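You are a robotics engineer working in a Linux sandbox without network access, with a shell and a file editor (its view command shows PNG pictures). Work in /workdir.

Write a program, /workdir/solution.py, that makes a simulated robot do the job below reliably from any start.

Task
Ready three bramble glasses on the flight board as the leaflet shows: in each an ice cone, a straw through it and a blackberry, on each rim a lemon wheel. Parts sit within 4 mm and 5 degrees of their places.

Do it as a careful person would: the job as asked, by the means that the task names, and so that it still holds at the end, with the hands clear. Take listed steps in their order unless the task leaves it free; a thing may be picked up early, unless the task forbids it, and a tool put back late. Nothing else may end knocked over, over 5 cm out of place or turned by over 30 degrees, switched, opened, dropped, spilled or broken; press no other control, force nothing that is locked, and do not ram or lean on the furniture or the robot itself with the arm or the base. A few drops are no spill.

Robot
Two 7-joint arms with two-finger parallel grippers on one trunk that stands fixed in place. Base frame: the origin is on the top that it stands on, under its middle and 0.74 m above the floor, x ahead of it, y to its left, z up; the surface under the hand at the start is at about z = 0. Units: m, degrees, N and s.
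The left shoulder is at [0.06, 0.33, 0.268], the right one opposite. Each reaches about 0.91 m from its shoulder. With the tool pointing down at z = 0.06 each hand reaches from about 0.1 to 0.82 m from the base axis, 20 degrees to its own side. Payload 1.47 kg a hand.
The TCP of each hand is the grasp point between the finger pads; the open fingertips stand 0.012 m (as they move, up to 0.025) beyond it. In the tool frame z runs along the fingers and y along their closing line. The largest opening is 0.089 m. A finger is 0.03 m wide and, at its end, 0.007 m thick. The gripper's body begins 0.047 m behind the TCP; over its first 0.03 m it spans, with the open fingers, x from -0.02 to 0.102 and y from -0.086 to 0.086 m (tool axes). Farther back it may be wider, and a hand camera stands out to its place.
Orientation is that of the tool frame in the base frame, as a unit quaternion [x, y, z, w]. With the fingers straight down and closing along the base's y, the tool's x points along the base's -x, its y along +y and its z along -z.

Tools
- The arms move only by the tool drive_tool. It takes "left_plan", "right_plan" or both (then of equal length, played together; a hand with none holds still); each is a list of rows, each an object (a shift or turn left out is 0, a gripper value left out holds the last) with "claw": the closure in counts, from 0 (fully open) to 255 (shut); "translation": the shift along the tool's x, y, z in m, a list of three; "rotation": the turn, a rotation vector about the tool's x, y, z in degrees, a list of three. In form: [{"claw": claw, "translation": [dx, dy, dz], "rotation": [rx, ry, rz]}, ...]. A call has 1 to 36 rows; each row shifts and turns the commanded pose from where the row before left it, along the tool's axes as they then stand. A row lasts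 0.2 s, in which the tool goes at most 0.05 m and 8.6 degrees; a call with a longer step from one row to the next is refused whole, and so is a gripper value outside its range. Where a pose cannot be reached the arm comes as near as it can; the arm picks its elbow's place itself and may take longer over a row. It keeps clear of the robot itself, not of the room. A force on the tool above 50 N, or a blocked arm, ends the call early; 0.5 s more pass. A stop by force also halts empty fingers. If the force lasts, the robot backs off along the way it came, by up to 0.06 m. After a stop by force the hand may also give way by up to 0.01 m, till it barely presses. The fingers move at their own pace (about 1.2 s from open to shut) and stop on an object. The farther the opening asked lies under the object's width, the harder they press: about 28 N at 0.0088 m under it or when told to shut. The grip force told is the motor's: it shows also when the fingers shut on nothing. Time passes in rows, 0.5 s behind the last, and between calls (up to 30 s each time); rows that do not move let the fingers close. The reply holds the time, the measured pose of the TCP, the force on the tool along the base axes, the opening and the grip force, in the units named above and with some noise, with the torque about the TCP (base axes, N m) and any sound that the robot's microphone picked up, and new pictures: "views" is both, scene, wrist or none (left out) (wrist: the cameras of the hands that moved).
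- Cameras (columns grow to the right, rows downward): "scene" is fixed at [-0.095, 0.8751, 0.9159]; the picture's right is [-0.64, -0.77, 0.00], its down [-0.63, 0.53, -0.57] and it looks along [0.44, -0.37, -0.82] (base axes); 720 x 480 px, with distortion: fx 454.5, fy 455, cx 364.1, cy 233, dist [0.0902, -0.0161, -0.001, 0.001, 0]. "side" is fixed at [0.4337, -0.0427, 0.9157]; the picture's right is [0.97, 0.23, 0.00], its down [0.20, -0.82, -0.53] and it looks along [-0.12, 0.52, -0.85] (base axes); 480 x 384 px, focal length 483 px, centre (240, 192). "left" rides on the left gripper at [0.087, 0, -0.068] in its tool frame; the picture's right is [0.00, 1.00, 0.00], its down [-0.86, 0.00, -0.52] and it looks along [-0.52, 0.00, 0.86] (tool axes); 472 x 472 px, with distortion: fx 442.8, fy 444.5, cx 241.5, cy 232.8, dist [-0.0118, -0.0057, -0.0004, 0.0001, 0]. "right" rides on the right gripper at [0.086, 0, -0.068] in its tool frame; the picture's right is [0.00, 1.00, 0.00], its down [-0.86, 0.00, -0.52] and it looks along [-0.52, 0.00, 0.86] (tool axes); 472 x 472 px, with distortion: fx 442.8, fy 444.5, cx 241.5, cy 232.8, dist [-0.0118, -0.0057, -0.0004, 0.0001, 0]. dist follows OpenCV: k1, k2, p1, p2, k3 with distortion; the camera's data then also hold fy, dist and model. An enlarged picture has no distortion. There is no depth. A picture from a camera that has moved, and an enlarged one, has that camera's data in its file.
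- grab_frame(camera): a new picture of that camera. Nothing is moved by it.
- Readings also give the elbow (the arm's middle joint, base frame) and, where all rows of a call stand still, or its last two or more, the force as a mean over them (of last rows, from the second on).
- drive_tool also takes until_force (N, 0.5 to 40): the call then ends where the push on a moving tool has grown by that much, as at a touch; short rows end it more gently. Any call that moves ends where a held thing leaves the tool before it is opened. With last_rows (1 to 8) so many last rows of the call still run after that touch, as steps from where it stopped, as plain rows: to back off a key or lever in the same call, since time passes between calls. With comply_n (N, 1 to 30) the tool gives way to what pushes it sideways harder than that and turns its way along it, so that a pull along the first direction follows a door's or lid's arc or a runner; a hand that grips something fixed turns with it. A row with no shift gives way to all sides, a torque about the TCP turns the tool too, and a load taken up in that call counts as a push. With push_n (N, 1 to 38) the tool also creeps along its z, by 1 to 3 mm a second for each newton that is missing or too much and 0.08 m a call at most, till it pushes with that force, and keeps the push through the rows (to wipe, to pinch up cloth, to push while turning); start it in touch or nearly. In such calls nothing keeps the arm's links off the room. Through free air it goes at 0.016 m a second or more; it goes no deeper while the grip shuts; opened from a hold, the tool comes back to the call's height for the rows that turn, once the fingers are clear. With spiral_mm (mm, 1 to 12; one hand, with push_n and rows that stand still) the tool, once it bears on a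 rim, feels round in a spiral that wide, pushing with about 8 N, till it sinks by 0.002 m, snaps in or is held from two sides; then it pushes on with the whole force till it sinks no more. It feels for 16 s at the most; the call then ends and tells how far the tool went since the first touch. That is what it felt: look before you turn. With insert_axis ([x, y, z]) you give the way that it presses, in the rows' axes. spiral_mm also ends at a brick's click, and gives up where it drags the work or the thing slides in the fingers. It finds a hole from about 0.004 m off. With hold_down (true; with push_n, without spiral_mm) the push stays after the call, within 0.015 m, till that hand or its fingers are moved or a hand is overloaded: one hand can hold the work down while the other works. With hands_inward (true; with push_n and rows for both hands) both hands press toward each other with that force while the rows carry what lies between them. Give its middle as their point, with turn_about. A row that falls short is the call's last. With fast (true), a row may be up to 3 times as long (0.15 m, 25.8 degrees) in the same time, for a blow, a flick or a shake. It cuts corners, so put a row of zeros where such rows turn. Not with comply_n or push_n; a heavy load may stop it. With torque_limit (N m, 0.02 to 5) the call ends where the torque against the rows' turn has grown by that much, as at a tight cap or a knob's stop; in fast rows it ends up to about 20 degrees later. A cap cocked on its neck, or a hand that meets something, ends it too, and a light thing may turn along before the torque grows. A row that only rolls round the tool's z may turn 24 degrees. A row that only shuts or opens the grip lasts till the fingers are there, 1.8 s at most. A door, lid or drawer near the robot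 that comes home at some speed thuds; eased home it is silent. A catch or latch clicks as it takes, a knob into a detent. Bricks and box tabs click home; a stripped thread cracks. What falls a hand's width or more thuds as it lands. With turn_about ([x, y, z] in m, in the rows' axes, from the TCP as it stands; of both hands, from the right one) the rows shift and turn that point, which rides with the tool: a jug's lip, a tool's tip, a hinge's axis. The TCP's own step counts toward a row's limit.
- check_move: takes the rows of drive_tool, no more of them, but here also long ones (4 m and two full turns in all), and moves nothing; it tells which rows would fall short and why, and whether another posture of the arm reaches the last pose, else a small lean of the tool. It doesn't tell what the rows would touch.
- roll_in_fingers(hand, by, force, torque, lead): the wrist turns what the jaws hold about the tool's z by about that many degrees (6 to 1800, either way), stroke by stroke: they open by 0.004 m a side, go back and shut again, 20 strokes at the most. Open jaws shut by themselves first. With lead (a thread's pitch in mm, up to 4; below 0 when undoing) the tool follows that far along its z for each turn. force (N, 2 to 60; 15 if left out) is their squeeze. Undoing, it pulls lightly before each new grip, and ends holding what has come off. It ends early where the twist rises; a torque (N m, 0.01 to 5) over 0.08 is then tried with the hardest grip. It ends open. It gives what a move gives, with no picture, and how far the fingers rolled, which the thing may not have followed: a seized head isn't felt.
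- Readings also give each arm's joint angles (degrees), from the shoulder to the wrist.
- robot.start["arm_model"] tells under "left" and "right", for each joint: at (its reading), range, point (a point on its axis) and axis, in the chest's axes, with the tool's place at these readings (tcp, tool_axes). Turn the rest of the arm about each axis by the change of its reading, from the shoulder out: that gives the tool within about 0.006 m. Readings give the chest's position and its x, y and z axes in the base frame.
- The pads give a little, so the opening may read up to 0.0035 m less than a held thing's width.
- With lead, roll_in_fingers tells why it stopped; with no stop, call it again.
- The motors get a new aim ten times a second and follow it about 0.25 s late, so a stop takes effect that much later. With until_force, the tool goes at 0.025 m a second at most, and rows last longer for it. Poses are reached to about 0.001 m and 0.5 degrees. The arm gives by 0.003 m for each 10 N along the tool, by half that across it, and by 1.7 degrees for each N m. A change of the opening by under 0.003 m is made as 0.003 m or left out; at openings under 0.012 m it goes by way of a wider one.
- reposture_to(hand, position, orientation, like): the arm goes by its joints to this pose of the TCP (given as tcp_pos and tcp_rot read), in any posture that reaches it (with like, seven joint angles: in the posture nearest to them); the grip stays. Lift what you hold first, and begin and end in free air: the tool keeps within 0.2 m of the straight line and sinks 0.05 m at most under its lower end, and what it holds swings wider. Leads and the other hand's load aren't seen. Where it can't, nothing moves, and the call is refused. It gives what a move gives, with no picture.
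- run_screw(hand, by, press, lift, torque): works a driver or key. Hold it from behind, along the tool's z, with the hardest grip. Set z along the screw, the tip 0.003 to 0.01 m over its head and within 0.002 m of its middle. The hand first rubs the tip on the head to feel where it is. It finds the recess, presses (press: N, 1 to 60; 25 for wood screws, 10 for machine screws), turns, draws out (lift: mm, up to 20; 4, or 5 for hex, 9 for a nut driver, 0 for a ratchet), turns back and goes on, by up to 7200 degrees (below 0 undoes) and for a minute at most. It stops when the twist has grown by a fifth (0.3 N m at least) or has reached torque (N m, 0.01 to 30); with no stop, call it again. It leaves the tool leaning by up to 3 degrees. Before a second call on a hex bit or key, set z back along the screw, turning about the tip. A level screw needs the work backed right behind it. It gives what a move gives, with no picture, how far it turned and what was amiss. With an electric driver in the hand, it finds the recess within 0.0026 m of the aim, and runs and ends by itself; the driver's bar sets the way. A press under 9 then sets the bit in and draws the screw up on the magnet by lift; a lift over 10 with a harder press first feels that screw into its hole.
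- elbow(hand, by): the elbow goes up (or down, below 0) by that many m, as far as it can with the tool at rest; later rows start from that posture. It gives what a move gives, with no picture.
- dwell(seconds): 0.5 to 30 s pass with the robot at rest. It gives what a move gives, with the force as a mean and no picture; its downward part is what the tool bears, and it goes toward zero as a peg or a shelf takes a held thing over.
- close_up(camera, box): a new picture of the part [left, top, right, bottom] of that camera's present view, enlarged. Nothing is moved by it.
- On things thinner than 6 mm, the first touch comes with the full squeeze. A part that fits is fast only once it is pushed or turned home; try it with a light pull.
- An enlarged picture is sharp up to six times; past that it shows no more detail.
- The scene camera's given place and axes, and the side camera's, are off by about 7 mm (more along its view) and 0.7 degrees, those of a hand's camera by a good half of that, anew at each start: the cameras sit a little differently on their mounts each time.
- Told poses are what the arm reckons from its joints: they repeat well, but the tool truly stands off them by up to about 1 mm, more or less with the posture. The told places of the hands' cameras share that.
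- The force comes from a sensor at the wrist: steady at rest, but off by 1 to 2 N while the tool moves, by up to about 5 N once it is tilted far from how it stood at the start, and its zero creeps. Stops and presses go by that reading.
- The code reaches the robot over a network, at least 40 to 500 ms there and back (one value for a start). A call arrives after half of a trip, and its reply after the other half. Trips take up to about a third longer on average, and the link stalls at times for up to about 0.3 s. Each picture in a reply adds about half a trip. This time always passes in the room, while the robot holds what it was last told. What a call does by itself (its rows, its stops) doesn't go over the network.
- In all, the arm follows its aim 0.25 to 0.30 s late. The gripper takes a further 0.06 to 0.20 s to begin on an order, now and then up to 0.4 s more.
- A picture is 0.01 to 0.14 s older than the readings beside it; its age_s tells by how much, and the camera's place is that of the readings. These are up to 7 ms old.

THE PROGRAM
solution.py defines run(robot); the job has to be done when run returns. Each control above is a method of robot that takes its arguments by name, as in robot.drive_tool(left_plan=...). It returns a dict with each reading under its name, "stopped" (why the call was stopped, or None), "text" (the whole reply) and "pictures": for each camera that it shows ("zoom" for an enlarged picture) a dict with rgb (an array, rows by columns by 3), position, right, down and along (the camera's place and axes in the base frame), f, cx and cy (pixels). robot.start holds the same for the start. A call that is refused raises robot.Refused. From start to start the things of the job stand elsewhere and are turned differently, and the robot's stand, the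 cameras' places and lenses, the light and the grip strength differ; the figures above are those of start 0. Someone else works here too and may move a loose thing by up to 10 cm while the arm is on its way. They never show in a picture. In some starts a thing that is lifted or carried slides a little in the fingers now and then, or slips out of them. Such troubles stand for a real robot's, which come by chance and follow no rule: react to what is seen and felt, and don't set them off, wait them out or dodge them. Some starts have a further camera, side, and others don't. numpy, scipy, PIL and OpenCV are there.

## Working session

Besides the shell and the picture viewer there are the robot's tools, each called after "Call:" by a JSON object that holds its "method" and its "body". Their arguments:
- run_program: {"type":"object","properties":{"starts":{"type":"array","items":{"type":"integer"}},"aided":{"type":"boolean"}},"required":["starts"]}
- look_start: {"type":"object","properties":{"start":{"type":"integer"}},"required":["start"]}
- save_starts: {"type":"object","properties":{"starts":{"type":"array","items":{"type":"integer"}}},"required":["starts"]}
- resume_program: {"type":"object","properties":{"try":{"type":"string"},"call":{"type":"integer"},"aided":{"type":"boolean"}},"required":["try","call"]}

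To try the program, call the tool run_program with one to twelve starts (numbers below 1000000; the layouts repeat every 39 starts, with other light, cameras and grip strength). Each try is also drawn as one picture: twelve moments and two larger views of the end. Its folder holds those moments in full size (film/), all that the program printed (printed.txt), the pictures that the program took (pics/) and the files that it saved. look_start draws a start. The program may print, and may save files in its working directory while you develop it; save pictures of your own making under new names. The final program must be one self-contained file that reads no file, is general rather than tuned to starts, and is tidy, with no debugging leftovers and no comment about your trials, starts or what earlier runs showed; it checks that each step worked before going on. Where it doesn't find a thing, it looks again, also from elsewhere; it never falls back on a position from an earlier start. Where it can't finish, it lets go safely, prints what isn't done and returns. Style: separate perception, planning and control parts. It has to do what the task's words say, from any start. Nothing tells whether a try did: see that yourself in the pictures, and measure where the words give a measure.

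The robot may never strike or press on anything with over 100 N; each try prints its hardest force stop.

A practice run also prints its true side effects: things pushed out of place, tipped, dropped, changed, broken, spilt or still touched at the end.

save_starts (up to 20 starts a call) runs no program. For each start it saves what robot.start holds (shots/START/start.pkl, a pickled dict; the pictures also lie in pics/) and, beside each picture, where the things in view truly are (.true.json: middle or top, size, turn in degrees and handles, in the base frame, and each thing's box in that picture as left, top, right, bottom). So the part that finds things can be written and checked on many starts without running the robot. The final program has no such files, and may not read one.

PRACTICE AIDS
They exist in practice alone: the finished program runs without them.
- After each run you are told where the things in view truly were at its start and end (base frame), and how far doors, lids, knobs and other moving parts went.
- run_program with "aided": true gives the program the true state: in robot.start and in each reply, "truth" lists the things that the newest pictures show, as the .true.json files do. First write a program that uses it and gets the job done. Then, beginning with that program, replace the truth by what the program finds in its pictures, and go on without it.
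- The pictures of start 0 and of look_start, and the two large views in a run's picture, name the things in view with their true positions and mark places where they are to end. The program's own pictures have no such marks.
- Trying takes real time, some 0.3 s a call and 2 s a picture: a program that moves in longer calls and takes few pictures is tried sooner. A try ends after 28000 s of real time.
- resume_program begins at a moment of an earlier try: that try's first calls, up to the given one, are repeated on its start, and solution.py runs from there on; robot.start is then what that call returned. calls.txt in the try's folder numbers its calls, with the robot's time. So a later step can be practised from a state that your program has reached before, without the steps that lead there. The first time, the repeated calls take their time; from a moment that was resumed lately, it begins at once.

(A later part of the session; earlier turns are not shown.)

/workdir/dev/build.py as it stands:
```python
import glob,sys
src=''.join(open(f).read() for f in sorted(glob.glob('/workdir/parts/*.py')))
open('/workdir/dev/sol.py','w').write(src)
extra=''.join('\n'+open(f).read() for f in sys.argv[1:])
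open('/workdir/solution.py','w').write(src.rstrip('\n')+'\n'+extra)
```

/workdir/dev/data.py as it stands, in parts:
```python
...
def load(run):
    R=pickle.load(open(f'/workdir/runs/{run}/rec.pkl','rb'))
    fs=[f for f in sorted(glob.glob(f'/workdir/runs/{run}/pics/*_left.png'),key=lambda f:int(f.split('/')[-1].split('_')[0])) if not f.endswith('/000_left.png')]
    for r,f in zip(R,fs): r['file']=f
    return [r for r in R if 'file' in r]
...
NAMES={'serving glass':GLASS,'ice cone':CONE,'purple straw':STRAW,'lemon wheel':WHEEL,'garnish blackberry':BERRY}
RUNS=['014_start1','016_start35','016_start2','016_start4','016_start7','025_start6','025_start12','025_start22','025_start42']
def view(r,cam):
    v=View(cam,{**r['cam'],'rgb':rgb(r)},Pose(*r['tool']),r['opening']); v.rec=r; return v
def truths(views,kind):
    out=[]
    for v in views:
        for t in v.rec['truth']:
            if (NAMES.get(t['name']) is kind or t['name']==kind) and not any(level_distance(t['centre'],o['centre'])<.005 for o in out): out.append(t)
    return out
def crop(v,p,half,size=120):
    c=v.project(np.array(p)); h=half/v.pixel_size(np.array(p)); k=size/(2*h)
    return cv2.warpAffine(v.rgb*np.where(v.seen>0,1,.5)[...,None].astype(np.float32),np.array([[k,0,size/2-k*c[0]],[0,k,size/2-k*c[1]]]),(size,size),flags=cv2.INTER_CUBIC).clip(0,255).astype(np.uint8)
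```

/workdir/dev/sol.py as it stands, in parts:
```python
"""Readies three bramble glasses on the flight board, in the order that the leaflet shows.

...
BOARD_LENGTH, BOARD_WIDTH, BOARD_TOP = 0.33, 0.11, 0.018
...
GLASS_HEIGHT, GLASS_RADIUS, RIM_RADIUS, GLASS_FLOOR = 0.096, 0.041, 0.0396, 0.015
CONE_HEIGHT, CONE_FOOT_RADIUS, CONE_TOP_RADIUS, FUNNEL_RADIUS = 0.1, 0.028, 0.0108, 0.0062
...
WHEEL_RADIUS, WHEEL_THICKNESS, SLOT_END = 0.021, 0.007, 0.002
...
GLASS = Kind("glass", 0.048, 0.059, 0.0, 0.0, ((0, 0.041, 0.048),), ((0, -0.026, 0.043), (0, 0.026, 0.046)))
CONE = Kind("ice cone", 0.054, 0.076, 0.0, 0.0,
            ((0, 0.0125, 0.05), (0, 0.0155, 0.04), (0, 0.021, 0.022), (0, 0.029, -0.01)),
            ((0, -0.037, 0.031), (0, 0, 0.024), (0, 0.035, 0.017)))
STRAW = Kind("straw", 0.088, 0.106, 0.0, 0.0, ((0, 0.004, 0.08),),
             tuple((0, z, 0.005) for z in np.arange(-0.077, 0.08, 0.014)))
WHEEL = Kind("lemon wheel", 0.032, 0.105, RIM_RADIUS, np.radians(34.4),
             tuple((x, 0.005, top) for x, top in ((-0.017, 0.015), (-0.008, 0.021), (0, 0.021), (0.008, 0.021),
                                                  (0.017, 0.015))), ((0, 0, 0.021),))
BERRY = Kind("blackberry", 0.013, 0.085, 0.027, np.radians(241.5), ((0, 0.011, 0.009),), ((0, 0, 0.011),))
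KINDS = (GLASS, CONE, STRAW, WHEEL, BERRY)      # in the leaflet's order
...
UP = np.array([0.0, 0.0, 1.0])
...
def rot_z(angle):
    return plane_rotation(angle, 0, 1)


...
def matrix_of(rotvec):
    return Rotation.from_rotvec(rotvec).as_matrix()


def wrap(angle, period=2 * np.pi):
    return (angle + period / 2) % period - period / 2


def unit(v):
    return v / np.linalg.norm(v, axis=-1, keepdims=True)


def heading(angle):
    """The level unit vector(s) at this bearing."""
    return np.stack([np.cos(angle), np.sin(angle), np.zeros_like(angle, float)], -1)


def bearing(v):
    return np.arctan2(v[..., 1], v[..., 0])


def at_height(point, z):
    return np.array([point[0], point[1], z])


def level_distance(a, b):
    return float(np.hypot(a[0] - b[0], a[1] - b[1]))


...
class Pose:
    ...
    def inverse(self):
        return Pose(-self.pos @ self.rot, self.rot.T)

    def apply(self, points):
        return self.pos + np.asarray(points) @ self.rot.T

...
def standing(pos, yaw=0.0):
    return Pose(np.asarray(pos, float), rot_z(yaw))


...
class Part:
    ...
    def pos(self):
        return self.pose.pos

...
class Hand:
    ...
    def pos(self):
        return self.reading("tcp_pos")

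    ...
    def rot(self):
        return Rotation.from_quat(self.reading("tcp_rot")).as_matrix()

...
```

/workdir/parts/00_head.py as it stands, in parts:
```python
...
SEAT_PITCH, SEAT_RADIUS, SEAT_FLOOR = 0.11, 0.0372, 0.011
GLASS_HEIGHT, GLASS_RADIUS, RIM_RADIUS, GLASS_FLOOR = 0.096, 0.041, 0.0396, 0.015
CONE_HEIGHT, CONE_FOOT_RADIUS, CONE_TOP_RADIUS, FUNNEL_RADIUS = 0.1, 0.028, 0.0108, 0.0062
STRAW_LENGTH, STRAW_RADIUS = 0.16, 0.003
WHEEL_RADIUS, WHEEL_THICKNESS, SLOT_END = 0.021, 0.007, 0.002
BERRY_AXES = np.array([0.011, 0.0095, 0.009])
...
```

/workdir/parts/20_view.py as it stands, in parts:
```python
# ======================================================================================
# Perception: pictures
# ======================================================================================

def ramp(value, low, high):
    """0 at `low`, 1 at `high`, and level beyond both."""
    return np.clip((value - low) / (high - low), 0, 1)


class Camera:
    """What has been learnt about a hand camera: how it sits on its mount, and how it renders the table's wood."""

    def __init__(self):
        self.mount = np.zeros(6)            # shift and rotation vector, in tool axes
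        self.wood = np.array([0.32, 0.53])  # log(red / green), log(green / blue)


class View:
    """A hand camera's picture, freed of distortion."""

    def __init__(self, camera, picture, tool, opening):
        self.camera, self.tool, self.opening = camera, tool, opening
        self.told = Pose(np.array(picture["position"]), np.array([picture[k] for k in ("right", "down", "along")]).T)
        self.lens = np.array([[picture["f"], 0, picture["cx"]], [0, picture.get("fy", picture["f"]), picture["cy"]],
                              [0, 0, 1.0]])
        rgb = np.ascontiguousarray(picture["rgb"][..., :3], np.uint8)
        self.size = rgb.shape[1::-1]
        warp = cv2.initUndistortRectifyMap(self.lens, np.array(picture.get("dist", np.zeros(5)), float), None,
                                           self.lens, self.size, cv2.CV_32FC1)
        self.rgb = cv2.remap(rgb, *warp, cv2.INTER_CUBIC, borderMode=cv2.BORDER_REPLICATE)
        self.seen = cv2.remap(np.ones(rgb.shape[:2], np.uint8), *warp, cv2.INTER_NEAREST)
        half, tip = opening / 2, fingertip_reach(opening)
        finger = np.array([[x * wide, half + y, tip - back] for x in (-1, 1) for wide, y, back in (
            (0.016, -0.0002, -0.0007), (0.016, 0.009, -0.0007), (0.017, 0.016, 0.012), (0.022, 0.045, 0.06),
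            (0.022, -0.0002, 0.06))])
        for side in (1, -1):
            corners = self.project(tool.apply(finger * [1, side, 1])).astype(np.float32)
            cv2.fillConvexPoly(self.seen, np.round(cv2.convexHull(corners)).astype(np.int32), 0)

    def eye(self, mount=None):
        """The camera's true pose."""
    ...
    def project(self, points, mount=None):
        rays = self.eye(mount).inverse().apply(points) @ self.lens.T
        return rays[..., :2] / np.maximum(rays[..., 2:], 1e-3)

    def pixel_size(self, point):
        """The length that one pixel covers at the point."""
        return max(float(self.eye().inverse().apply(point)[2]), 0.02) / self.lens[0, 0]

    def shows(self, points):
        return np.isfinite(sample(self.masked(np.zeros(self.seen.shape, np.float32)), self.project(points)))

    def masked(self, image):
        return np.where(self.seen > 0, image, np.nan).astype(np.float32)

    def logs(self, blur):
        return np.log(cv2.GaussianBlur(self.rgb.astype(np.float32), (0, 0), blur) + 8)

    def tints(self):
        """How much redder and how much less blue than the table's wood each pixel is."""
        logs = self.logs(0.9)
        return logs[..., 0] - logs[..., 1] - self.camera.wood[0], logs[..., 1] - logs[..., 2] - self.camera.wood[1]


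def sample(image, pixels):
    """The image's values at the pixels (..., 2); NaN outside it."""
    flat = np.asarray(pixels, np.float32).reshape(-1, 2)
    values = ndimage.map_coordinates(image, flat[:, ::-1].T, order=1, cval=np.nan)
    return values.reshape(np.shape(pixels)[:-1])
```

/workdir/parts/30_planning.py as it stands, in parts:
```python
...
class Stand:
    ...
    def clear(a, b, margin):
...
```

View /workdir/pics/a.png

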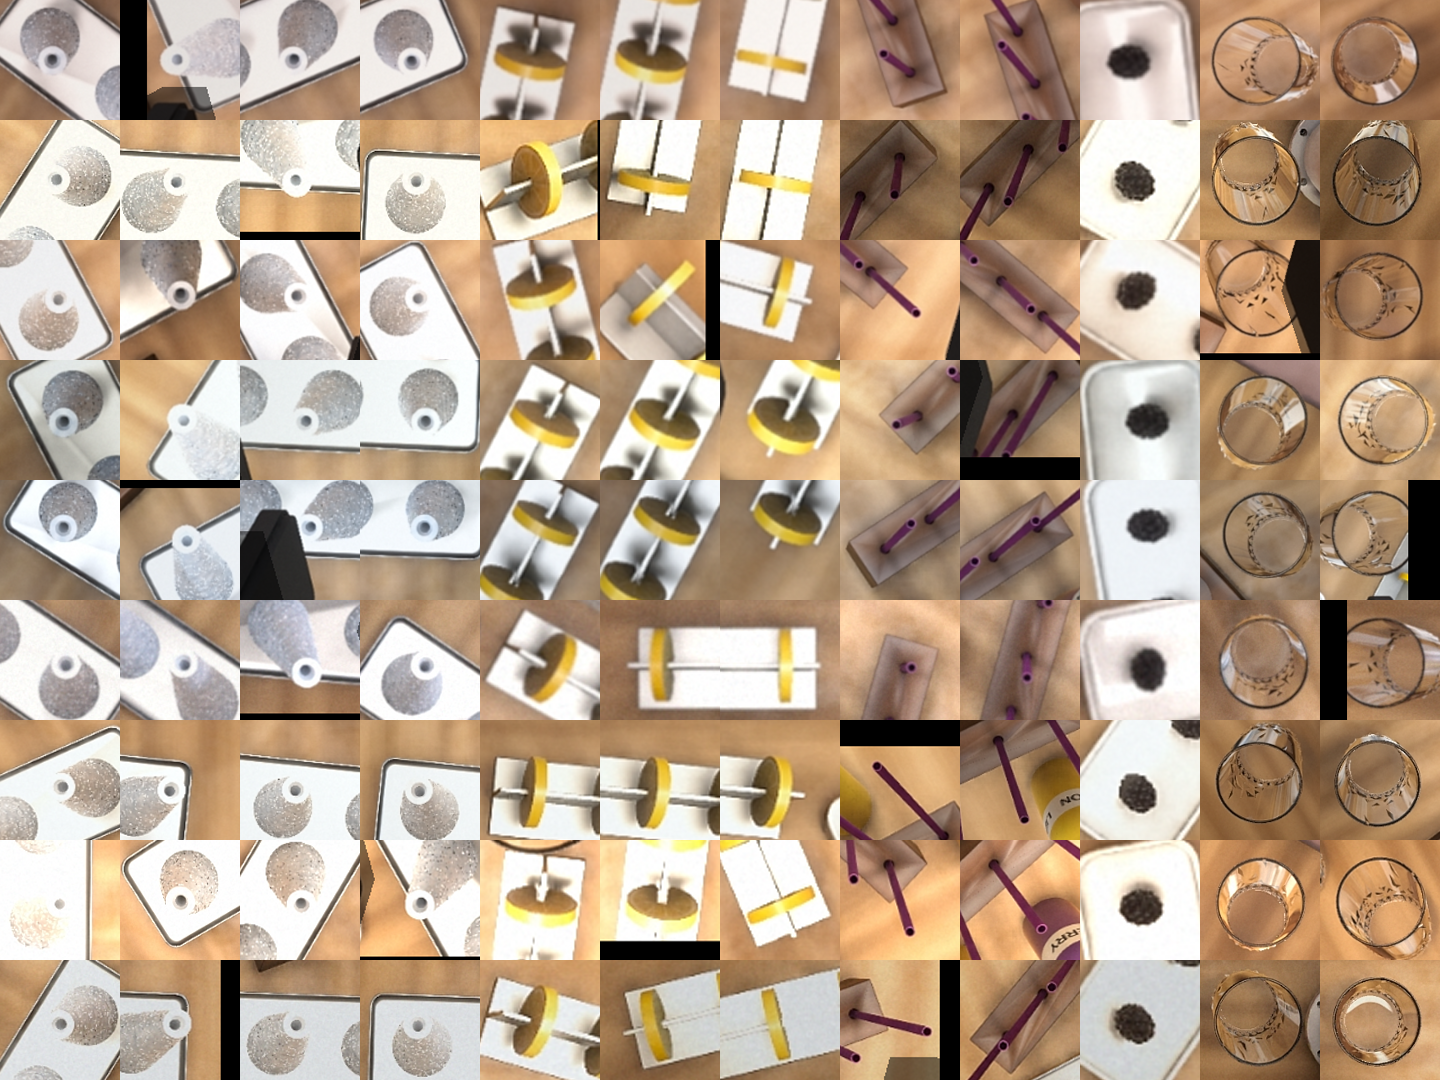

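```bash
cd /workdir && cat >> parts/20_view.py <<'EOF'
def learn_wood(camera, views):
    """Sets the camera's idea of the wood to the commonest tint near the one it had."""
    for reach in (0.25, 0.15, 0.1):
        tints = np.concatenate([np.stack(view.tints(), -1)[view.seen > 0][::17] for view in views])
        near = tints[np.linalg.norm(tints, axis=1) < reach]
        if len(near) > 200:
            camera.wood = camera.wood + np.median(near, 0)


EOF
python3 dev/build.py; python3 - <<'EOF'
import sys; sys.path.insert(0,'dev')
from data import *
for run in RUNS:
    cam=Camera(); V=[view(r,cam) for r in load(run) if r['tag']=='survey']; learn_wood(cam,V)
    per=[]
    for v in V:
        c=Camera(); c.wood=cam.wood.copy(); w=view(v.rec,c); learn_wood(c,[w]); per.append(c.wood-cam.wood)
    out='%-12s wood %s +-%s'%(run,cam.wood,np.abs(per).max(0))
    for name,kind,dz,key in (('cone',CONE,.02,None),('wheel',WHEEL,.02,lambda r,b,l:b),('straw',STRAW,.05,lambda r,b,l:-b),('berry',BERRY,0,lambda r,b,l:-l),('board','flight board',.009,None)):
        S=[]
        for v in V:
            r,b=v.tints(); l=v.logs(.9).mean(2)
            for t in truths(V,kind):
                p=np.array(t['centre'])+UP*dz; g=np.array([[i,j,0] for i in range(-6,7) for j in range(-6,7)])*.001
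                if not v.shows(p+g).all(): continue
                s=np.array([sample(m,v.project(p+g)) for m in (r,b,l)])
                S.append(np.median(s,1) if key is None else s[:,np.argsort(key(*s))[-12]])
        S=np.array(S); out+=' |%s %.2f..%.2f %.2f..%.2f %.1f..%.1f'%(name,*np.c_[S.min(0),S.max(0)].ravel())
    print(out.replace('0.','.'))
EOF
```

```text
014_start1   wood [.28 .3 ] +-[.03 .03] |cone -.26..-.23 -.33..-.30 5.1..5.4 |wheel -.18..-.04 .4..1.21 4.7..5.2 |straw .38...66 -.97..-.71 4.1..4.4 |berry -.15..-.06 -.36..-.29 3.5..4.1 |board -.05...03 -.22..-.14 4.3..4.8
016_start35  wood [.25 .38] +-[.03 .03] |cone -.25..-.19 -.36..-.30 5.2..5.5 |wheel -.23..-.05 .18..1.24 4.7..5.4 |straw .38...71 -.94..-.70 3.8..4.4 |berry -.14..-.07 -.36..-.25 3.5..4.3 |board -.07...04 -.21..-.12 4.6..5.0
016_start2   wood [.28 .34] +-[.03 .03] |cone -.27..-.20 -.34..-.29 5.2..5.5 |wheel -.23..-.07 .04...73 5...5.3 |straw .29...57 -1.0..-.72 4.3..4.5 |berry -.12..-.04 -.31..-.20 3.8..4.0 |board -.04...04 -.19..-.12 4.5..5.0
016_start4   wood [.2  .31] +-[.02 .03] |cone -.24..-.19 -.34..-.30 4.9..5.5 |wheel -.2..-.02 .31...77 5...5.4 |straw .35...58 -.83..-.65 3.9..4.4 |berry -.14..-.07 -.32..-.27 3.7..4.2 |board -.09...04 -.22..-.12 4.5..5.0
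016_start7   wood [.19 .26] +-[.03 .04] |cone -.25..-.21 -.33..-.29 5.3..5.5 |wheel -.19...03 -.24...87 4.6..5.5 |straw .34...63 -.91..-.71 4.1..4.3 |berry -.18..-.09 -.33..-.27 3.7..4.6 |board -.08...02 -.23..-.15 4.6..4.9
025_start6   wood [.25 .29] +-[.03 .03] |cone -.28..-.24 -.36..-.30 5.2..5.5 |wheel -.11..-.03 .6...94 4.8..5.2 |straw .24...52 -.95..-.54 4.1..4.5 |berry -.18..-.11 -.37..-.25 3.5..4.1 |board -.08...01 -.22..-.14 4.5..4.9
025_start12  wood [.26 .36] +-[.04 .05] |cone -.26..-.21 -.36..-.31 4.2..5.4 |wheel -.09..-.03 .74..1.18 4.8..5.0 |straw .36...68 -.89..-.59 4...4.4 |berry -.17..-.09 -.39..-.26 3.5..4.3 |board -.08...04 -.22..-.15 4...4.9
025_start22  wood [.29 .39] +-[.03 .03] |cone -.29..-.20 -.38..-.31 5.3..5.6 |wheel -.29...02 .02...65 4.9..5.3 |straw .39...66 -.93..-.70 4.2..4.5 |berry -.1..-.06 -.29..-.21 3.9..4.6 |board -.08...02 -.23..-.14 5...5.3
025_start42  wood [.27 .38] +-[.02 .03] |cone -.28..-.24 -.38..-.35 5.2..5.4 |wheel -.26..-.04 .16..1.36 4.5..5.3 |straw .48...67 -.85..-.77 3.9..4.2 |berry -.1...01 -.42..-.19 3.4..4.0 |board -.06...04 -.22..-.13 4.2..4.8
```

```bash
cd /workdir && python3 - <<'EOF'
p='parts/20_view.py'; s=open(p).read()
s=s.replace("np.array([0.32, 0.53])","np.array([0.26, 0.34])")
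s=s.replace('''        return logs[..., 0] - logs[..., 1] - self.camera.wood[0], logs[..., 1] - logs[..., 2] - self.camera.wood[1]
''','''        return logs[..., 0] - logs[..., 1] - self.camera.wood[0], logs[..., 1] - logs[..., 2] - self.camera.wood[1]

    def channel(self, name):
        """The log of the brightness, or a measure of one colour; NaN where the fingers hide the scene."""
        if name not in self.channels:
            self.channels[name] = self.masked(self.logs(0.6).mean(2) if name == "light" else COLOURS[name](*self.tints()))
        return self.channels[name]
''')
s=s.replace("self.camera, self.tool, self.opening = camera, tool, opening\n","self.camera, self.tool, self.opening = camera, tool, opening\n        self.channels = {}\n")
s=s.replace('''class Camera:''','''COLOURS = {
    "wood": lambda red, warm: ramp(np.hypot(red, warm * np.where(warm > 0, 0.5, 1)), 0.15, 0.08),
    "brown": lambda red, warm: ramp(np.hypot(red + 0.02, warm + 0.18), 0.15, 0.07),
    "pale": lambda red, warm: ramp(np.hypot(red + 0.24, warm + 0.33), 0.25, 0.12),
    "yellow": lambda red, warm: ramp(warm - red, 0.15, 0.6),
    "purple": lambda red, warm: ramp(red - warm, 0.35, 1.1),
}


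class Camera:''')
s=s.replace('''            camera.wood = camera.wood + np.median(near, 0)
''','''            camera.wood = camera.wood + np.median(near, 0)
    for view in views:
        view.channels.clear()
''')
open(p,'w').write(s)
open('parts/22_search.py','w').write('''# ======================================================================================
# Perception: searching the table
# ======================================================================================

class Grid:
    """Square cells over a stretch of the table; rows run along x, columns along y."""

    def __init__(self, low, high, cell=0.0015):
        self.low, self.cell = np.array(low[:2], float), cell
        self.shape = tuple(np.ceil((np.array(high[:2]) - self.low) / cell).astype(int))

    def places(self, index):
        return self.low + self.cell * np.asarray(index)

    def warp(self, view, image, z):
        """The picture as it falls on the level plane at height z."""
        eye = view.eye()
        plane = np.array([[0, self.cell, 0], [self.cell, 0, 0], at_height(self.low, z) - eye.pos]).T
        return cv2.warpPerspective(image, view.lens @ eye.rot.T @ plane, self.shape[::-1], borderValue=np.nan,
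                                   flags=cv2.INTER_LINEAR | cv2.WARP_INVERSE_MAP)

    def offsets(self, reach):
        steps = np.arange(-int(reach / self.cell) - 1, int(reach / self.cell) + 2) * self.cell
        return np.meshgrid(steps, steps, indexing="ij")

    def ring(self, inner, outer):
        radius = np.hypot(*self.offsets(outer))
        return (ramp(radius - inner, -self.cell / 2, self.cell / 2) if inner else 1) * ramp(
            radius - outer, self.cell / 2, -self.cell / 2)

    def mean(self, plan, kernel, least=0.7):
        """The plan's mean under the kernel, where at least that share of it was seen."""
        kernel, seen = (kernel / kernel.sum()).astype(np.float32), np.isfinite(plan)
        total, share = (cv2.filter2D(p.astype(np.float32), -1, kernel, borderType=cv2.BORDER_CONSTANT)
                        for p in (np.where(seen, plan, 0), seen))
        return np.where(share > least, total / np.maximum(share, least), np.nan)

    def ring_mean(self, plan, inner, outer, least=0.7):
        return self.mean(plan, self.ring(inner, outer), least)

    def widest(self, plan, radius):
        """The greatest value within the radius; NaN stays."""
        grown = cv2.dilate(np.nan_to_num(plan, nan=-9.0).astype(np.float32), (self.ring(0, radius) > 0.5).astype(np.uint8))
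        return np.where(np.isfinite(plan), grown, np.nan)


def glass_score(grid, view, z):
    """A thin dark ring at the height of the rim."""
    light = grid.warp(view, view.channel("light"), z + GLASS_HEIGHT / 2)
    lines = ramp(-grid.widest(-grid.widest(light, 0.004), 0.004) - light, 0.04, 0.25)
    rim, inside, outside = (grid.ring_mean(lines, RIM_RADIUS + a, RIM_RADIUS + b)
                            for a, b in ((-0.001, 0.001), (-0.006, -0.0035), (0.0035, 0.006)))
    return 1.4 * (rim - (inside + outside) / 2)


def cone_score(grid, view, z):
    """A grey hole in a pale ring, above a pale body."""
    light, pale = (grid.warp(view, view.channel(name), z + CONE_HEIGHT / 2) for name in ("light", "pale"))
    ring, square = (grid.ring_mean(plan, 0.0072, 0.0095) for plan in (light - 5, (light - 5) ** 2))
    contrast = ring - 1.5 * np.sqrt(np.abs(square - ring ** 2)) - grid.ring_mean(light - 5, 0, 0.0045)
    body = grid.ring_mean(grid.warp(view, view.channel("pale"), z - 0.02), 0, 0.018, 0.4)
    return (ramp(contrast, 0.02, 0.14) * ramp(contrast, 1.3, 0.9) * ramp(grid.ring_mean(pale, 0, 0.0095), 0.6, 0.95)
            * ramp(body, 0.2, 0.6))


def straw_score(grid, view, z):
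    """Something thin and purple at every height."""
    thin = []
    for height in z + np.linspace(-0.04, 0.075, 6):
        purple = grid.warp(view, view.channel("purple"), height)
        thin.append(grid.widest(purple - grid.widest(-grid.widest(-purple, 0.008), 0.008), 0.003))
    return 1.3 * np.mean(np.sort(thin, 0)[:4], 0)


def wheel_score(grid, view, z):
    """Yellow at the top of the rind and at the middle, and not much of it all round."""
    top, middle = (grid.warp(view, view.channel("yellow"), z + rise) for rise in (WHEEL_RADIUS - 0.002, 0))
    return (np.sqrt(np.abs(grid.ring_mean(top, 0, 0.004) * grid.ring_mean(middle, 0, 0.004)))
            * ramp(grid.ring_mean(top, 0, 0.018), 0.05, 0.3) * ramp(grid.ring_mean(middle, 0.027, 0.033), 0.45, 0.25))


def berry_score(grid, view, z):
    """A black spot of its size, with light all round."""
    light = grid.warp(view, view.channel("light"), z)
    darkest = -grid.widest(-grid.ring_mean(light, 0, 0.003), 0.001)
    around = grid.ring(0.0145, 0.0155) > 0.3
    around = -cv2.dilate(np.nan_to_num(-darkest, nan=-9.0).astype(np.float32), around.astype(np.uint8))
    contrast = around - grid.ring_mean(light, 0.004, 0.008, 0.95)
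    return ramp(contrast, 0.1, 0.9) * ramp(grid.ring_mean(grid.warp(view, view.channel("purple"), z), 0, 0.008), 0.4, 0.2)


SCORES = {GLASS: glass_score, CONE: cone_score, STRAW: straw_score, WHEEL: wheel_score, BERRY: berry_score}


def fused(plans):
    """The mean over the views that show each cell; one view alone counts for less."""
    seen = np.isfinite(plans).sum(0)
    return np.nansum(plans, 0) / (seen + 0.5)


def search(kind, views, grid, z, slack):
    """Likely places of standing parts with their middles at height z: (score, place), the best first."""
    score = fused([grid.widest(SCORES[kind](grid, view, z), slack) for view in views])
    score = cv2.GaussianBlur(score, (0, 0), max(slack / grid.cell / 2, 0.7))
    found, apart = [], 0.06 if kind is GLASS else 0.03 if kind in (CONE, WHEEL) else 0.018
    while len(found) < 8 and score.max() > 0.1:
        index = np.unravel_index(score.argmax(), score.shape)
        found.append((float(score[index]), at_height(grid.places(index), z)))
        cv2.circle(score, (int(index[1]), int(index[0])), int(apart / grid.cell), 0, -1)
    return found


def search_board(views, grid):
    """The board's likeliest pose, and its score: a brown oblong with bare wood round it."""
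    brown, wood = (fused([grid.warp(view, view.channel(name), BOARD_TOP) for view in views]) for name in ("brown", "wood"))
    x, y = grid.offsets(0.2)
    best = (-np.inf, None)
    for yaw in np.radians(np.arange(0.0, 180, 3)):
        out = np.maximum(np.abs(x * np.cos(yaw) + y * np.sin(yaw)) - BOARD_LENGTH / 2,
                         np.abs(y * np.cos(yaw) - x * np.sin(yaw)) - BOARD_WIDTH / 2)
        inside, border = out < 0, (out > 0.003) & (out < 0.02)
        kernel = (inside / inside.sum() - border / border.sum()).astype(np.float32)
        score = cv2.filter2D((brown - wood / 2).astype(np.float32), -1, kernel)
        index = np.unravel_index(score.argmax(), score.shape)
        if score[index] > best[0]:
            best = (float(score[index]), standing(at_height(grid.places(index), BOARD_TOP / 2), yaw))
    return best


''')
EOF
python3 dev/build.py; cat > dev/tsearch.py <<'EOF'
import sys,time; sys.path.insert(0,'dev')
from data import *
def test(run):
    cam=Camera(); V=[view(r,cam) for r in load(run) if r['tag'] in('survey','wall')]; learn_wood(cam,V); t0=time.time()
    grid=Grid((-.05,-.55),(.68,1.08)); out='%-11s'%run[4:]
    for kind in KINDS:
        T=[np.array(t['centre']) for t in truths(V,kind)]
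        f=search(kind,V,grid,kind.stock_height,.005)
        d=lambda p:min(level_distance(p,t) for t in T)
        out+=' | '+' '.join('%2d%s'%(s*100,'(%d)'%(d(p)*1000) if d(p)<.015 else 'X') for s,p in f[:4])
    s,b=search_board(V,Grid((-.05,-.55),(.68,1.08),.004)); t=truths(V,'flight board')[0]
    print(out,'| %.2f %d %d'%(s,level_distance(b.pos,t['centre'])*1000,wrap(np.degrees(b.yaw)-t['yaw'],180)),'%.0fs'%(time.time()-t0),flush=True)
for run in sys.argv[1:] or RUNS: test(run)
EOF
python3 dev/tsearch.py;  grep -E 'XXX.*FLIP.*XXX|XXX.*\|.*\|.*\|.*FLIP|N|Error' pics/pt1.txt | cut -c1-260; wc -l pics/pt1.txt
```

```text
start1      | 90(3) 72(3) 36(3) 24X | 77(4) 76(5) 66(2) 65X | 103(4) 103(3) 101(4) 86X | 70X 66X 51X 51(14) | 83(6) 79(3) 79(5) 38X | 0.84 5 0 6s
start35     | 83(2) 76(3) 70(3) 21X | 82(3) 81(2) 79(3) 75X | 103(2) 103(3) 102(1) 74(13) | 66X 62X 39X 35(9) | 82(3) 82(2) 79(4) 36X | 0.78 3 1 6s
start2      | 71(2) 66(4) 64(3) 24X | 77(3) 76(3) 75(2) 65X | 103(1) 103(6) 96(3) 78(10) | 51X 47X 46X 36(5) | 80(1) 80(1) 79(1) 36X | 0.85 4 1 5s
start4      | 93(3) 65(2) 65(3) 19X | 83(3) 78(2) 77(1) 76X | 103(2) 98(4) 75(1) 61X | 73X 42X 34(13) 33X | 82(3) 77(2) 76(2) 31X | 0.86 3 0 5s
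start7      | 35(7) 27(14) 23(6) 18X | 65X 62X 56X 54(9) | 102(8) 95(5) 79X 77(6) | 69X 66X 66X 49X | 57X 50(6) 48(5) 47(4) | 0.77 6 -1 5s
start6      | 73(2) 52(2) 50(2) 20X | 81(4) 80(5) 65X 65X | 102(5) 86(7) 81(10) 62X | 67X 66X 47(3) 44(2) | 85(3) 85(3) 82(3) 31X | 0.80 6 -2 5s
start12     | 57(3) 56(4) 39(8) 18X | 76X 69(4) 68(2) 65X | 103(2) 94(3) 90(4) 68X | 67X 58X 40(13) 38X | 75(4) 74(3) 74(4) 38X | 0.81 6 0 5s
start22     | 89(1) 82(0) 80(1) 26X | 87(3) 82(0) 78(3) 74X | 112(3) 107(1) 103(0) 69(14) | 66X 60X 46X 35X | 85(2) 84(1) 84(1) 62X | 0.66 4 -2 6s
start42     | 84(2) 76(2) 74(3) 21X | 84(3) 78(2) 78(2) 73X | 111(4) 110(4) 103(3) 77X | 79X 56X 52X 47X | 88(2) 87(3) 87(3) 63X | 0.87 4 0 6s
4  |  1.3/15/14 1.3/15/14 1.3/0/11 |  1.0/15/11 0.8/0/11 0.4/0/11 |  1.3/15/11 0.9/0/11 0.6/0/11 |  XXX 3.3/0/12 2.1/0/23 |  3.5/15/22 3.4/15/32 3.3/15/22   FLIP  |  3.0/-15/17 2.6/-15/12 1.9/0/21 |  XXX 4.8/0/27 3.4/0/21 7
6  |  1.2/15/11 0.9/0/14 1.0/-15/11 |  0.9/15/11 0.5/0/11 0.3/0/11 |  1.6/15/12 0.8/0/11 0.6/0/11 |  3.0/-15/16 2.7/0/22 1.9/15/21 |  XXX 4.0/0/27 3.1/0/21   FLIP  |  XXX 2.8/0/12 2.0/0/22 |  3.4/15/22 3.3/15/22 3.2/0/22 7
12  |  0.9/15/11 1.2/-15/22 0.6/0/11 |  1.1/15/15 0.8/0/13 0.7/0/11 |  2.4/30/23 2.0/-15/14 1.0/-15/11 |  XXX 2.7/0/12 1.9/0/22 |  3.7/15/21 3.4/0/11 3.3/0/11   FLIP  |  2.9/0/13 2.4/0/11 1.7/0/11 |  XXX 4.2/0/14 3.6/0/22 8
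20 pics/pt1.txt
```

```bash
cd /workdir && cat > parts/23_fit.py <<'EOF'
# ======================================================================================
# Perception: fitting outlines
# ======================================================================================

def circle(radius, z, count=48):
    return heading(np.arange(count) * 2 * np.pi / count) * radius + z * UP


BOARD_SOLID = np.array([[x * BOARD_LENGTH, y * BOARD_WIDTH, z * BOARD_TOP]
                        for x in (-0.5, 0.5) for y in (-0.5, 0.5) for z in (-0.5, 0.5)])
CONE_SOLID = np.vstack([circle(CONE_FOOT_RADIUS, -CONE_HEIGHT / 2), circle(CONE_TOP_RADIUS, CONE_HEIGHT / 2)])
STRAW_SOLID = np.vstack([circle(STRAW_RADIUS, z * STRAW_LENGTH, 12) for z in (-0.5, 0.5)])
WHEEL_SOLID = np.vstack([circle(WHEEL_RADIUS, y * WHEEL_THICKNESS)[:, [0, 2, 1]] for y in (-0.5, 0.5)])
BERRY_SOLID = np.vstack([circle(np.cos(a), np.sin(a), 32) for a in np.linspace(-1.5, 1.5, 17)]) * BERRY_AXES


@dataclass
class Trace:
    """Points of an outline in the part's frame, with their outward normals in one picture."""
    view: View
    points: np.ndarray
    normals: np.ndarray
    cues: tuple             # (channel, sign, offset): `sign` times the channel falls outward at that offset
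    weight: float = 1.0

    def responses(self, pose, steps):
        """How well the picture shows the outline (0 to 1), so many pixels outward; NaN where it is hidden."""
        pixels, total = self.view.project(pose.apply(self.points)), 0
        size = self.view.pixel_size(pose.apply(self.points))[:, None]
        for channel, sign, offset in self.cues:
            inner, outer = (sample(self.view.channel(channel), pixels[:, None] + self.normals[:, None]
                                   * (steps + offset / size + side)[..., None]) for side in (-1.1, 1.1))
            fall = np.abs(inner - outer) if sign == 0 else np.maximum(sign * (inner - outer), 0)
            total = total + fall / (fall + (0.1 if channel == "light" else 0.25))
        return total / len(self.cues)


def ring_trace(view, pose, points, cues, weight=1.0):
    pixels = view.project(pose.apply(points))
    along = np.roll(pixels, -1, 0) - np.roll(pixels, 1, 0)
    normals = unit(along[:, ::-1] * [1, -1] + 1e-9)
    return Trace(view, points, normals * np.sign(np.sum(normals * (pixels - pixels.mean(0)))), cues, weight)


def silhouette_trace(view, pose, solid, cues, weight=1.0, count=80):
    """The outline of a convex solid; half of the points go by its length, half by its bending."""
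    pixels = view.project(pose.apply(solid))
    first = cv2.convexHull(pixels.astype(np.float32), returnPoints=False)[:, 0]
    second = np.roll(first, -1)
    along = pixels[second] - pixels[first]
    length, bend = np.linalg.norm(along, axis=1), np.abs(wrap(bearing(along) - np.roll(bearing(along), 1)))
    ends = np.r_[0, np.cumsum(length / length.sum() + (bend + np.roll(bend, -1)) / (2 * bend.sum()))]
    place = np.interp((np.arange(count) + 0.5) * 2 / count, ends, np.arange(len(ends)))
    edge, share = place.astype(int), (0.1 + 0.8 * (place % 1))[:, None]
    normals = unit(along[edge, ::-1] * [1, -1] + 1e-9)
    return Trace(view, solid[first[edge]] * (1 - share) + solid[second[edge]] * share, normals, cues, weight)


def glass_traces(view, pose):
    lip = (("light", 1, -LIP_RADIUS), ("light", -1, LIP_RADIUS))
    return [ring_trace(view, pose, circle(RIM_RADIUS, GLASS_HEIGHT / 2 - LIP_RADIUS, 96), lip)]


def cone_traces(view, pose):
    return [ring_trace(view, pose, circle(FUNNEL_RADIUS, CONE_HEIGHT / 2), (("light", -1, 0),)),
            ring_trace(view, pose, circle(CONE_TOP_RADIUS, CONE_HEIGHT / 2), (("light", 0, 0),)),
            silhouette_trace(view, pose, CONE_SOLID, (("light", 0, 0),), 0.5)]


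def straw_traces(view, pose):
    return [silhouette_trace(view, pose, STRAW_SOLID, (("purple", 1, 0),))]


def wheel_traces(view, pose):
    return [silhouette_trace(view, pose, WHEEL_SOLID, (("yellow", 1, 0),))]


def berry_traces(view, pose):
    return [silhouette_trace(view, pose, BERRY_SOLID, (("light", -1, 0),))]


def board_traces(view, pose):
    seats = [ring_trace(view, pose, circle(SEAT_RADIUS, BOARD_TOP / 2) + [k * SEAT_PITCH, 0, 0], (("light", -1, 0),), 0.5)
             for k in (-1, 0, 1)]
    return seats + [silhouette_trace(view, pose, BOARD_SOLID, (("light", -1, 0), ("wood", -1, 0)), count=160)]


TRACES = {GLASS: glass_traces, CONE: cone_traces, STRAW: straw_traces, WHEEL: wheel_traces, BERRY: berry_traces}


def slide(direction, spread):
    """A freedom of a fit: a shift, with the spread to expect."""
    return np.r_[np.asarray(direction) * spread, 0, 0, 0]


def swivel(axis, spread):
    """A freedom of a fit: a turn about an axis through the fit's pivot, with the spread to expect."""
    return np.r_[0, 0, 0, np.asarray(axis) * spread]


def on_table(spread, turn=0.0):
    return [slide((1, 0, 0), spread), slide((0, 1, 0), spread)] + [swivel(UP, turn)] * (turn > 0)


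@dataclass
class Fit:
    pose: Pose
    quality: float      # how well the pictures show the outline there, 0 to 1
    shown: float        # the share of the outline that the best picture has in view
    matches: list       # (trace, pixels found, weights)


def fit_outline(traces_of, views, start, freedoms, pivot=None):
    """Moves a pose along its freedoms till its outline lies on the edges in the pictures.

    The first two or three freedoms are searched over 2.5 spreads; then each point is drawn to its nearest edge."""
    freedoms, pivot = np.array(freedoms), start.pos if pivot is None else pivot

    def pose_at(x):
        twist = x @ freedoms
        turn = matrix_of(twist[3:])
        return Pose(pivot + twist[:3] + turn @ (start.pos - pivot), turn @ start.rot)

    def pixels_at(traces, x):
        return np.concatenate([t.view.project(pose_at(x).apply(t.points)) for t in traces])

    x, count = np.zeros(len(freedoms)), len(freedoms)
    views = [view for view in views if view.depth(start.pos) > 0.04]
    if not views:
        return Fit(start, 0.0, 0.0, [])
    for span, nodes in ((2.5, 21), (0.8, 15), (0, 0), (0, 0)):
        traces = [trace for view in views for trace in traces_of(view, pose_at(x))]
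        normals, pixels = np.concatenate([t.normals for t in traces]), pixels_at(traces, x)
        weights = np.concatenate([np.full(len(t.points), 20 * t.weight / len(t.points)) for t in traces])
        slopes = np.stack([((pixels_at(traces, x + 0.01 * e) - pixels) * normals).sum(1) * 100 for e in np.eye(count)], 1)
        reach = min(4 + span * np.linalg.norm(slopes[:, :3], axis=1).max(), 70)
        steps = np.arange(-int(reach), int(reach) + 0.1, 0.5)
        raw = np.concatenate([t.responses(pose_at(x), steps) for t in traces])
        response, change = np.nan_to_num(raw), np.zeros(count)
        if span:
            searched = min(count, 3)
            trials = np.stack(np.meshgrid(*[np.linspace(-span, span, nodes)] * searched), -1).reshape(-1, searched)
            pace = np.median(np.linalg.norm(slopes[:, :searched], axis=1)) * 2 * span / (nodes - 1)
            wide = ndimage.gaussian_filter1d(ndimage.maximum_filter1d(response, 1 + 2 * int(pace)), 1 + pace / 2)
            columns = np.clip(np.round((trials @ slopes[:, :searched].T - steps[0]) * 2).astype(int), 0, len(steps) - 1)
            score = wide[np.arange(len(wide)), columns] @ weights / weights.sum()
            change[:searched] = trials[np.argmax(score - 0.004 * ((x[:searched] + trials) ** 2).sum(1))]
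        for window in (2.5, 2.0, 1.6) if span else (1.6, 1.3, 1.3, 1.3):
            pull = response ** 6 * np.exp(-0.5 * ((steps - (slopes @ change)[:, None]) / window) ** 2)
            found = (pull @ steps) / (pull.sum(1) + 1e-12)
            trust = weights * pull.max(1) ** (1 / 3) / (1 + ((found - slopes @ change) / window * 2) ** 2) / 0.3 ** 2
            change = np.linalg.solve(slopes.T * trust @ slopes + np.eye(count), slopes.T @ (trust * found) - x)
        x = x + change
    near = np.abs(steps - (slopes @ change)[:, None]) <= 1
    visible = np.isfinite(raw[:, len(steps) // 2])
    quality = float((response * near).max(1) @ (weights * visible) / max(weights @ visible, 1e-6))
    cuts = np.cumsum([len(t.points) for t in traces])[:-1]
    shown = max(part.mean() for part in np.array_split(visible, len(views)))
    return Fit(pose_at(x), quality, float(shown),
               list(zip(traces, np.split(pixels + normals * found[:, None], cuts), np.split(trust * visible, cuts))))


def calibrate(camera, fits):
    """Sets the camera's mount so that its pictures agree on things that stand at known heights."""
    def residuals(x):
        out = [x[:3] / 0.005, x[3:6] / 0.008]
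        for fit, (dx, dy, turn) in zip(fits, x[6:].reshape(-1, 3)):
            pose = Pose(fit.pose.pos + [dx, dy, 0], rot_z(turn) @ fit.pose.rot)
            out.append([turn / 0.05])
            out += [((t.view.project(pose.apply(t.points), x[:6]) - pixels) * t.normals).sum(1) * np.sqrt(weights)
                    for t, pixels, weights in fit.matches]
        return np.concatenate(out)

    solved = least_squares(residuals, np.r_[camera.mount, np.zeros(3 * len(fits))], loss="soft_l1", x_scale=0.003)
    camera.mount = solved.x[:6]


EOF
python3 - <<'EOF'
p='/workdir/parts/20_view.py'; s=open(p).read()
s=s.replace('''    def pixel_size(self, point):
        """The length that one pixel covers at the point."""
        return max(float(self.eye().inverse().apply(point)[2]), 0.02) / self.lens[0, 0]
''','''    def depth(self, points):
        return self.eye().inverse().apply(points)[..., 2]

    def pixel_size(self, points):
        """The length that one pixel covers at the points."""
        return np.maximum(self.depth(points), 0.02) / self.lens[0, 0]
''')
open(p,'w').write(s)
p='/workdir/parts/00_head.py'; s=open(p).read()
s=s.replace("GLASS_HEIGHT, GLASS_RADIUS, RIM_RADIUS, GLASS_FLOOR = 0.096, 0.041, 0.0396, 0.015","GLASS_HEIGHT, RIM_RADIUS, LIP_RADIUS = 0.096, 0.0396, 0.0012")
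open(p,'w').write(s)
EOF
grep -n "GLASS_RADIUS\|GLASS_FLOOR" parts/*.py; python3 dev/build.py; cat >> dev/data.py <<'EOF'
def overlay(fit,v,half,size=240):
    im=crop(v,fit.pose.pos if not fit.matches else fit.pose.apply(np.concatenate([t.points for t,_,_ in fit.matches]).mean(0)),half,size)
    p=fit.pose.pos if not fit.matches else fit.pose.apply(np.concatenate([t.points for t,_,_ in fit.matches]).mean(0))
    c=v.project(p); k=size/(2*half/v.pixel_size(p))
    for t,px,w in fit.matches:
        if t.view is v:
            for a in (v.project(fit.pose.apply(t.points))-c)*k+size/2:
                if 0<=a[0]<size-1 and 0<=a[1]<size-1: im[int(round(a[1])),int(round(a[0]))]=(0,255,0); im[int(round(a[1])),min(int(round(a[0]))+1,size-1)]=(0,255,0)
    return im
EOF
cat > dev/tcal.py <<'EOF'
import sys,time; sys.path.insert(0,'dev')
from data import *
def seen_by(v,kind): return [t for t in v.rec['truth'] if NAMES.get(t['name']) is kind]
def cal(run,tags,board=True,glass=True):
    cam=Camera(); R=load(run); S=[view(r,cam) for r in R if r['tag'] in('survey','wall')]; learn_wood(cam,S)
    V=[view(r,cam) for r in R if r['tag'] in tags]; first=min(r['n'] for r in R if r['tag']=='glass gripped')
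    things=[(board_traces,standing(t['centre'],np.radians(t['yaw'])),.02,lambda v:v.rec['n']<first) for t in truths(S,'flight board')]*board
    things+=[(glass_traces,standing(t['centre']),0,lambda v,t=t:any(level_distance(t['centre'],o['centre'])<.002 for o in seen_by(v,GLASS))) for t in truths(S,GLASS)]*glass
    for sp in (.005,.002):
        fits=[]
        for tr,pose,turn,ok in things:
            fs=[fit_outline(tr,[v],pose,on_table(sp,turn)) for v in V if ok(v) and v.shows(pose.pos+UP*(0 if turn else .048))]
            fs=[f for f in fs if f.quality>.3 and f.shown>.5]
            if fs: fits.append(Fit(pose,0,0,[m for f in fs for m in f.matches])); fits[-1].fs=fs
        calibrate(cam,fits)
    return cam,fits
if __name__=='__main__':
  M={}
  for run in RUNS:
    t0=time.time()
    a,fits=cal(run,('survey','calib','glass hover','glass near')); b,_=cal(run,('survey','calib')); c,_=cal(run,('survey','glass hover','glass near'),board=False)
    f=lambda m:np.r_[m[:3]*1000,np.degrees(m[3:])]
    print(run[4:],f(a.mount),'d',f(b.mount-a.mount),f(c.mount-a.mount),'%.0fs'%(time.time()-t0))
    print('    ',' | '.join('n%d q%.2f %s sd %.1f'%(len(F.fs),np.mean([x.quality for x in F.fs]),(np.mean([x.pose.pos-F.pose.pos for x in F.fs],0)[:2]*1000).round(1),np.std([x.pose.pos[:2] for x in F.fs],0).max()*1000) for F in fits),flush=True)
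    M[run]=(a.mount,a.wood)
  pickle.dump(M,open('dev/mounts.pkl','wb'))
EOF
python3 dev/tcal.py
```

```text
start1 [ 0.52  2.36 -0.24 -0.15  0.03 -0.31] d [-1.62 -0.08 -1.3   0.01  0.27 -0.01] [ 0.6  -0.09 -0.23  0.   -0.03 -0.05] 9s
     n8 q0.54 [-0.9 -0.3] sd 0.4 | n4 q0.79 [ 0.1 -0.4] sd 0.6 | n4 q0.76 [0.3 0.1] sd 0.2 | n3 q0.70 [-0.5 -0.6] sd 0.3
start35 [-2.46  1.85  1.04 -0.02  0.22 -0.28] d [-0.41  0.29 -1.47  0.04  0.15 -0.02] [ 0.2   0.06  0.25 -0.03 -0.01  0.07] 9s
     n8 q0.57 [-0.1  0.2] sd 0.5 | n3 q0.66 [0.5 1. ] sd 0.3 | n4 q0.83 [-0.5  0.3] sd 0.2 | n4 q0.83 [-0.   0.6] sd 0.5
start2 [ 0.99 -0.48 -3.35  0.14 -0.36 -0.11] d [-0.27 -0.22 -1.   -0.07  0.08  0.03] [ 0.14 -0.15  0.02 -0.02  0.01  0.01] 9s
     n9 q0.55 [0.1 1.2] sd 0.3 | n5 q0.80 [-0.2  1.6] sd 0.4 | n3 q0.77 [-1.2  1.1] sd 0.2 | n5 q0.77 [-0.4  1.3] sd 0.6
start4 [-1.38 -4.91  3.12 -0.46 -0.21  0.04] d [ 0.24 -0.03 -0.41  0.02  0.   -0.  ] [ 0.09  0.13  0.4  -0.   -0.05 -0.02] 7s
     n7 q0.55 [0.3 0.3] sd 0.4 | n4 q0.67 [ 0.7 -0.4] sd 0.6 | n5 q0.74 [ 0.7 -0.1] sd 0.3 | n3 q0.67 [1.5 0.2] sd 0.2
start7 [  3.16  -1.53 -13.63   0.06  -0.44   0.16] d [-0.07  0.68 -0.8   0.1   0.07  0.  ] [-0.72 -1.28 -1.41 -0.08  0.27 -0.18] 9s
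     n8 q0.56 [-0.9 -0.4] sd 0.9 | n4 q0.73 [-0.6 -1.8] sd 0.8 | n7 q0.78 [-0.7 -1.5] sd 0.7 | n4 q0.79 [-0.9 -0.4] sd 0.3
start6 [-1.86 -3.46  8.2   0.26  0.06 -0.05] d [-0.82  0.9  -1.43  0.2   0.27  0.01] [-0.    0.32  0.4  -0.05 -0.03  0.01] 9s
     n7 q0.54 [-0.4  1.6] sd 0.9 | n4 q0.66 [-0.5  2.3] sd 0.7 | n4 q0.70 [-0.1  2.5] sd 0.3 | n4 q0.70 [-0.3  1.5] sd 0.8
start12 [ 8.37  2.89 -6.12  0.12  0.14 -0.06] d [-0.37  0.57 -0.93  0.07  0.09  0.03] [-0.23 -0.38  0.21  0.03  0.03 -0.06] 6s
     n7 q0.57 [ 0.3 -0.3] sd 0.7 | n4 q0.78 [ 0.3 -0. ] sd 0.3 | n5 q0.76 [-0.4  0.1] sd 0.5 | n4 q0.76 [-0.2 -0.5] sd 1.0
start22 [-0.57 -0.48  2.14 -0.14  0.16  0.05] d [-0.68 -0.73 -1.05 -0.08  0.21 -0.07] [ 0.02  0.13  0.05 -0.01 -0.03  0.  ] 9s
     n7 q0.59 [0.3 0. ] sd 0.7 | n3 q0.82 [ 0.9 -0.3] sd 0.5 | n4 q0.76 [ 0.8 -0.2] sd 0.2 | n4 q0.76 [ 1.3 -0. ] sd 0.1
start42 [ 1.33  1.64  1.3  -0.08 -0.13  0.15] d [-0.7   0.91 -0.63  0.14  0.13  0.03] [ 0.64 -0.34 -0.22 -0.13  0.04  0.1 ] 8s
     n8 q0.60 [-0.3  1.3] sd 0.6 | n4 q0.69 [-0.1  0.5] sd 0.8 | n3 q0.77 [-0.5  1.6] sd 0.3 | n4 q0.75 [-0.3  1.2] sd 0.4
```

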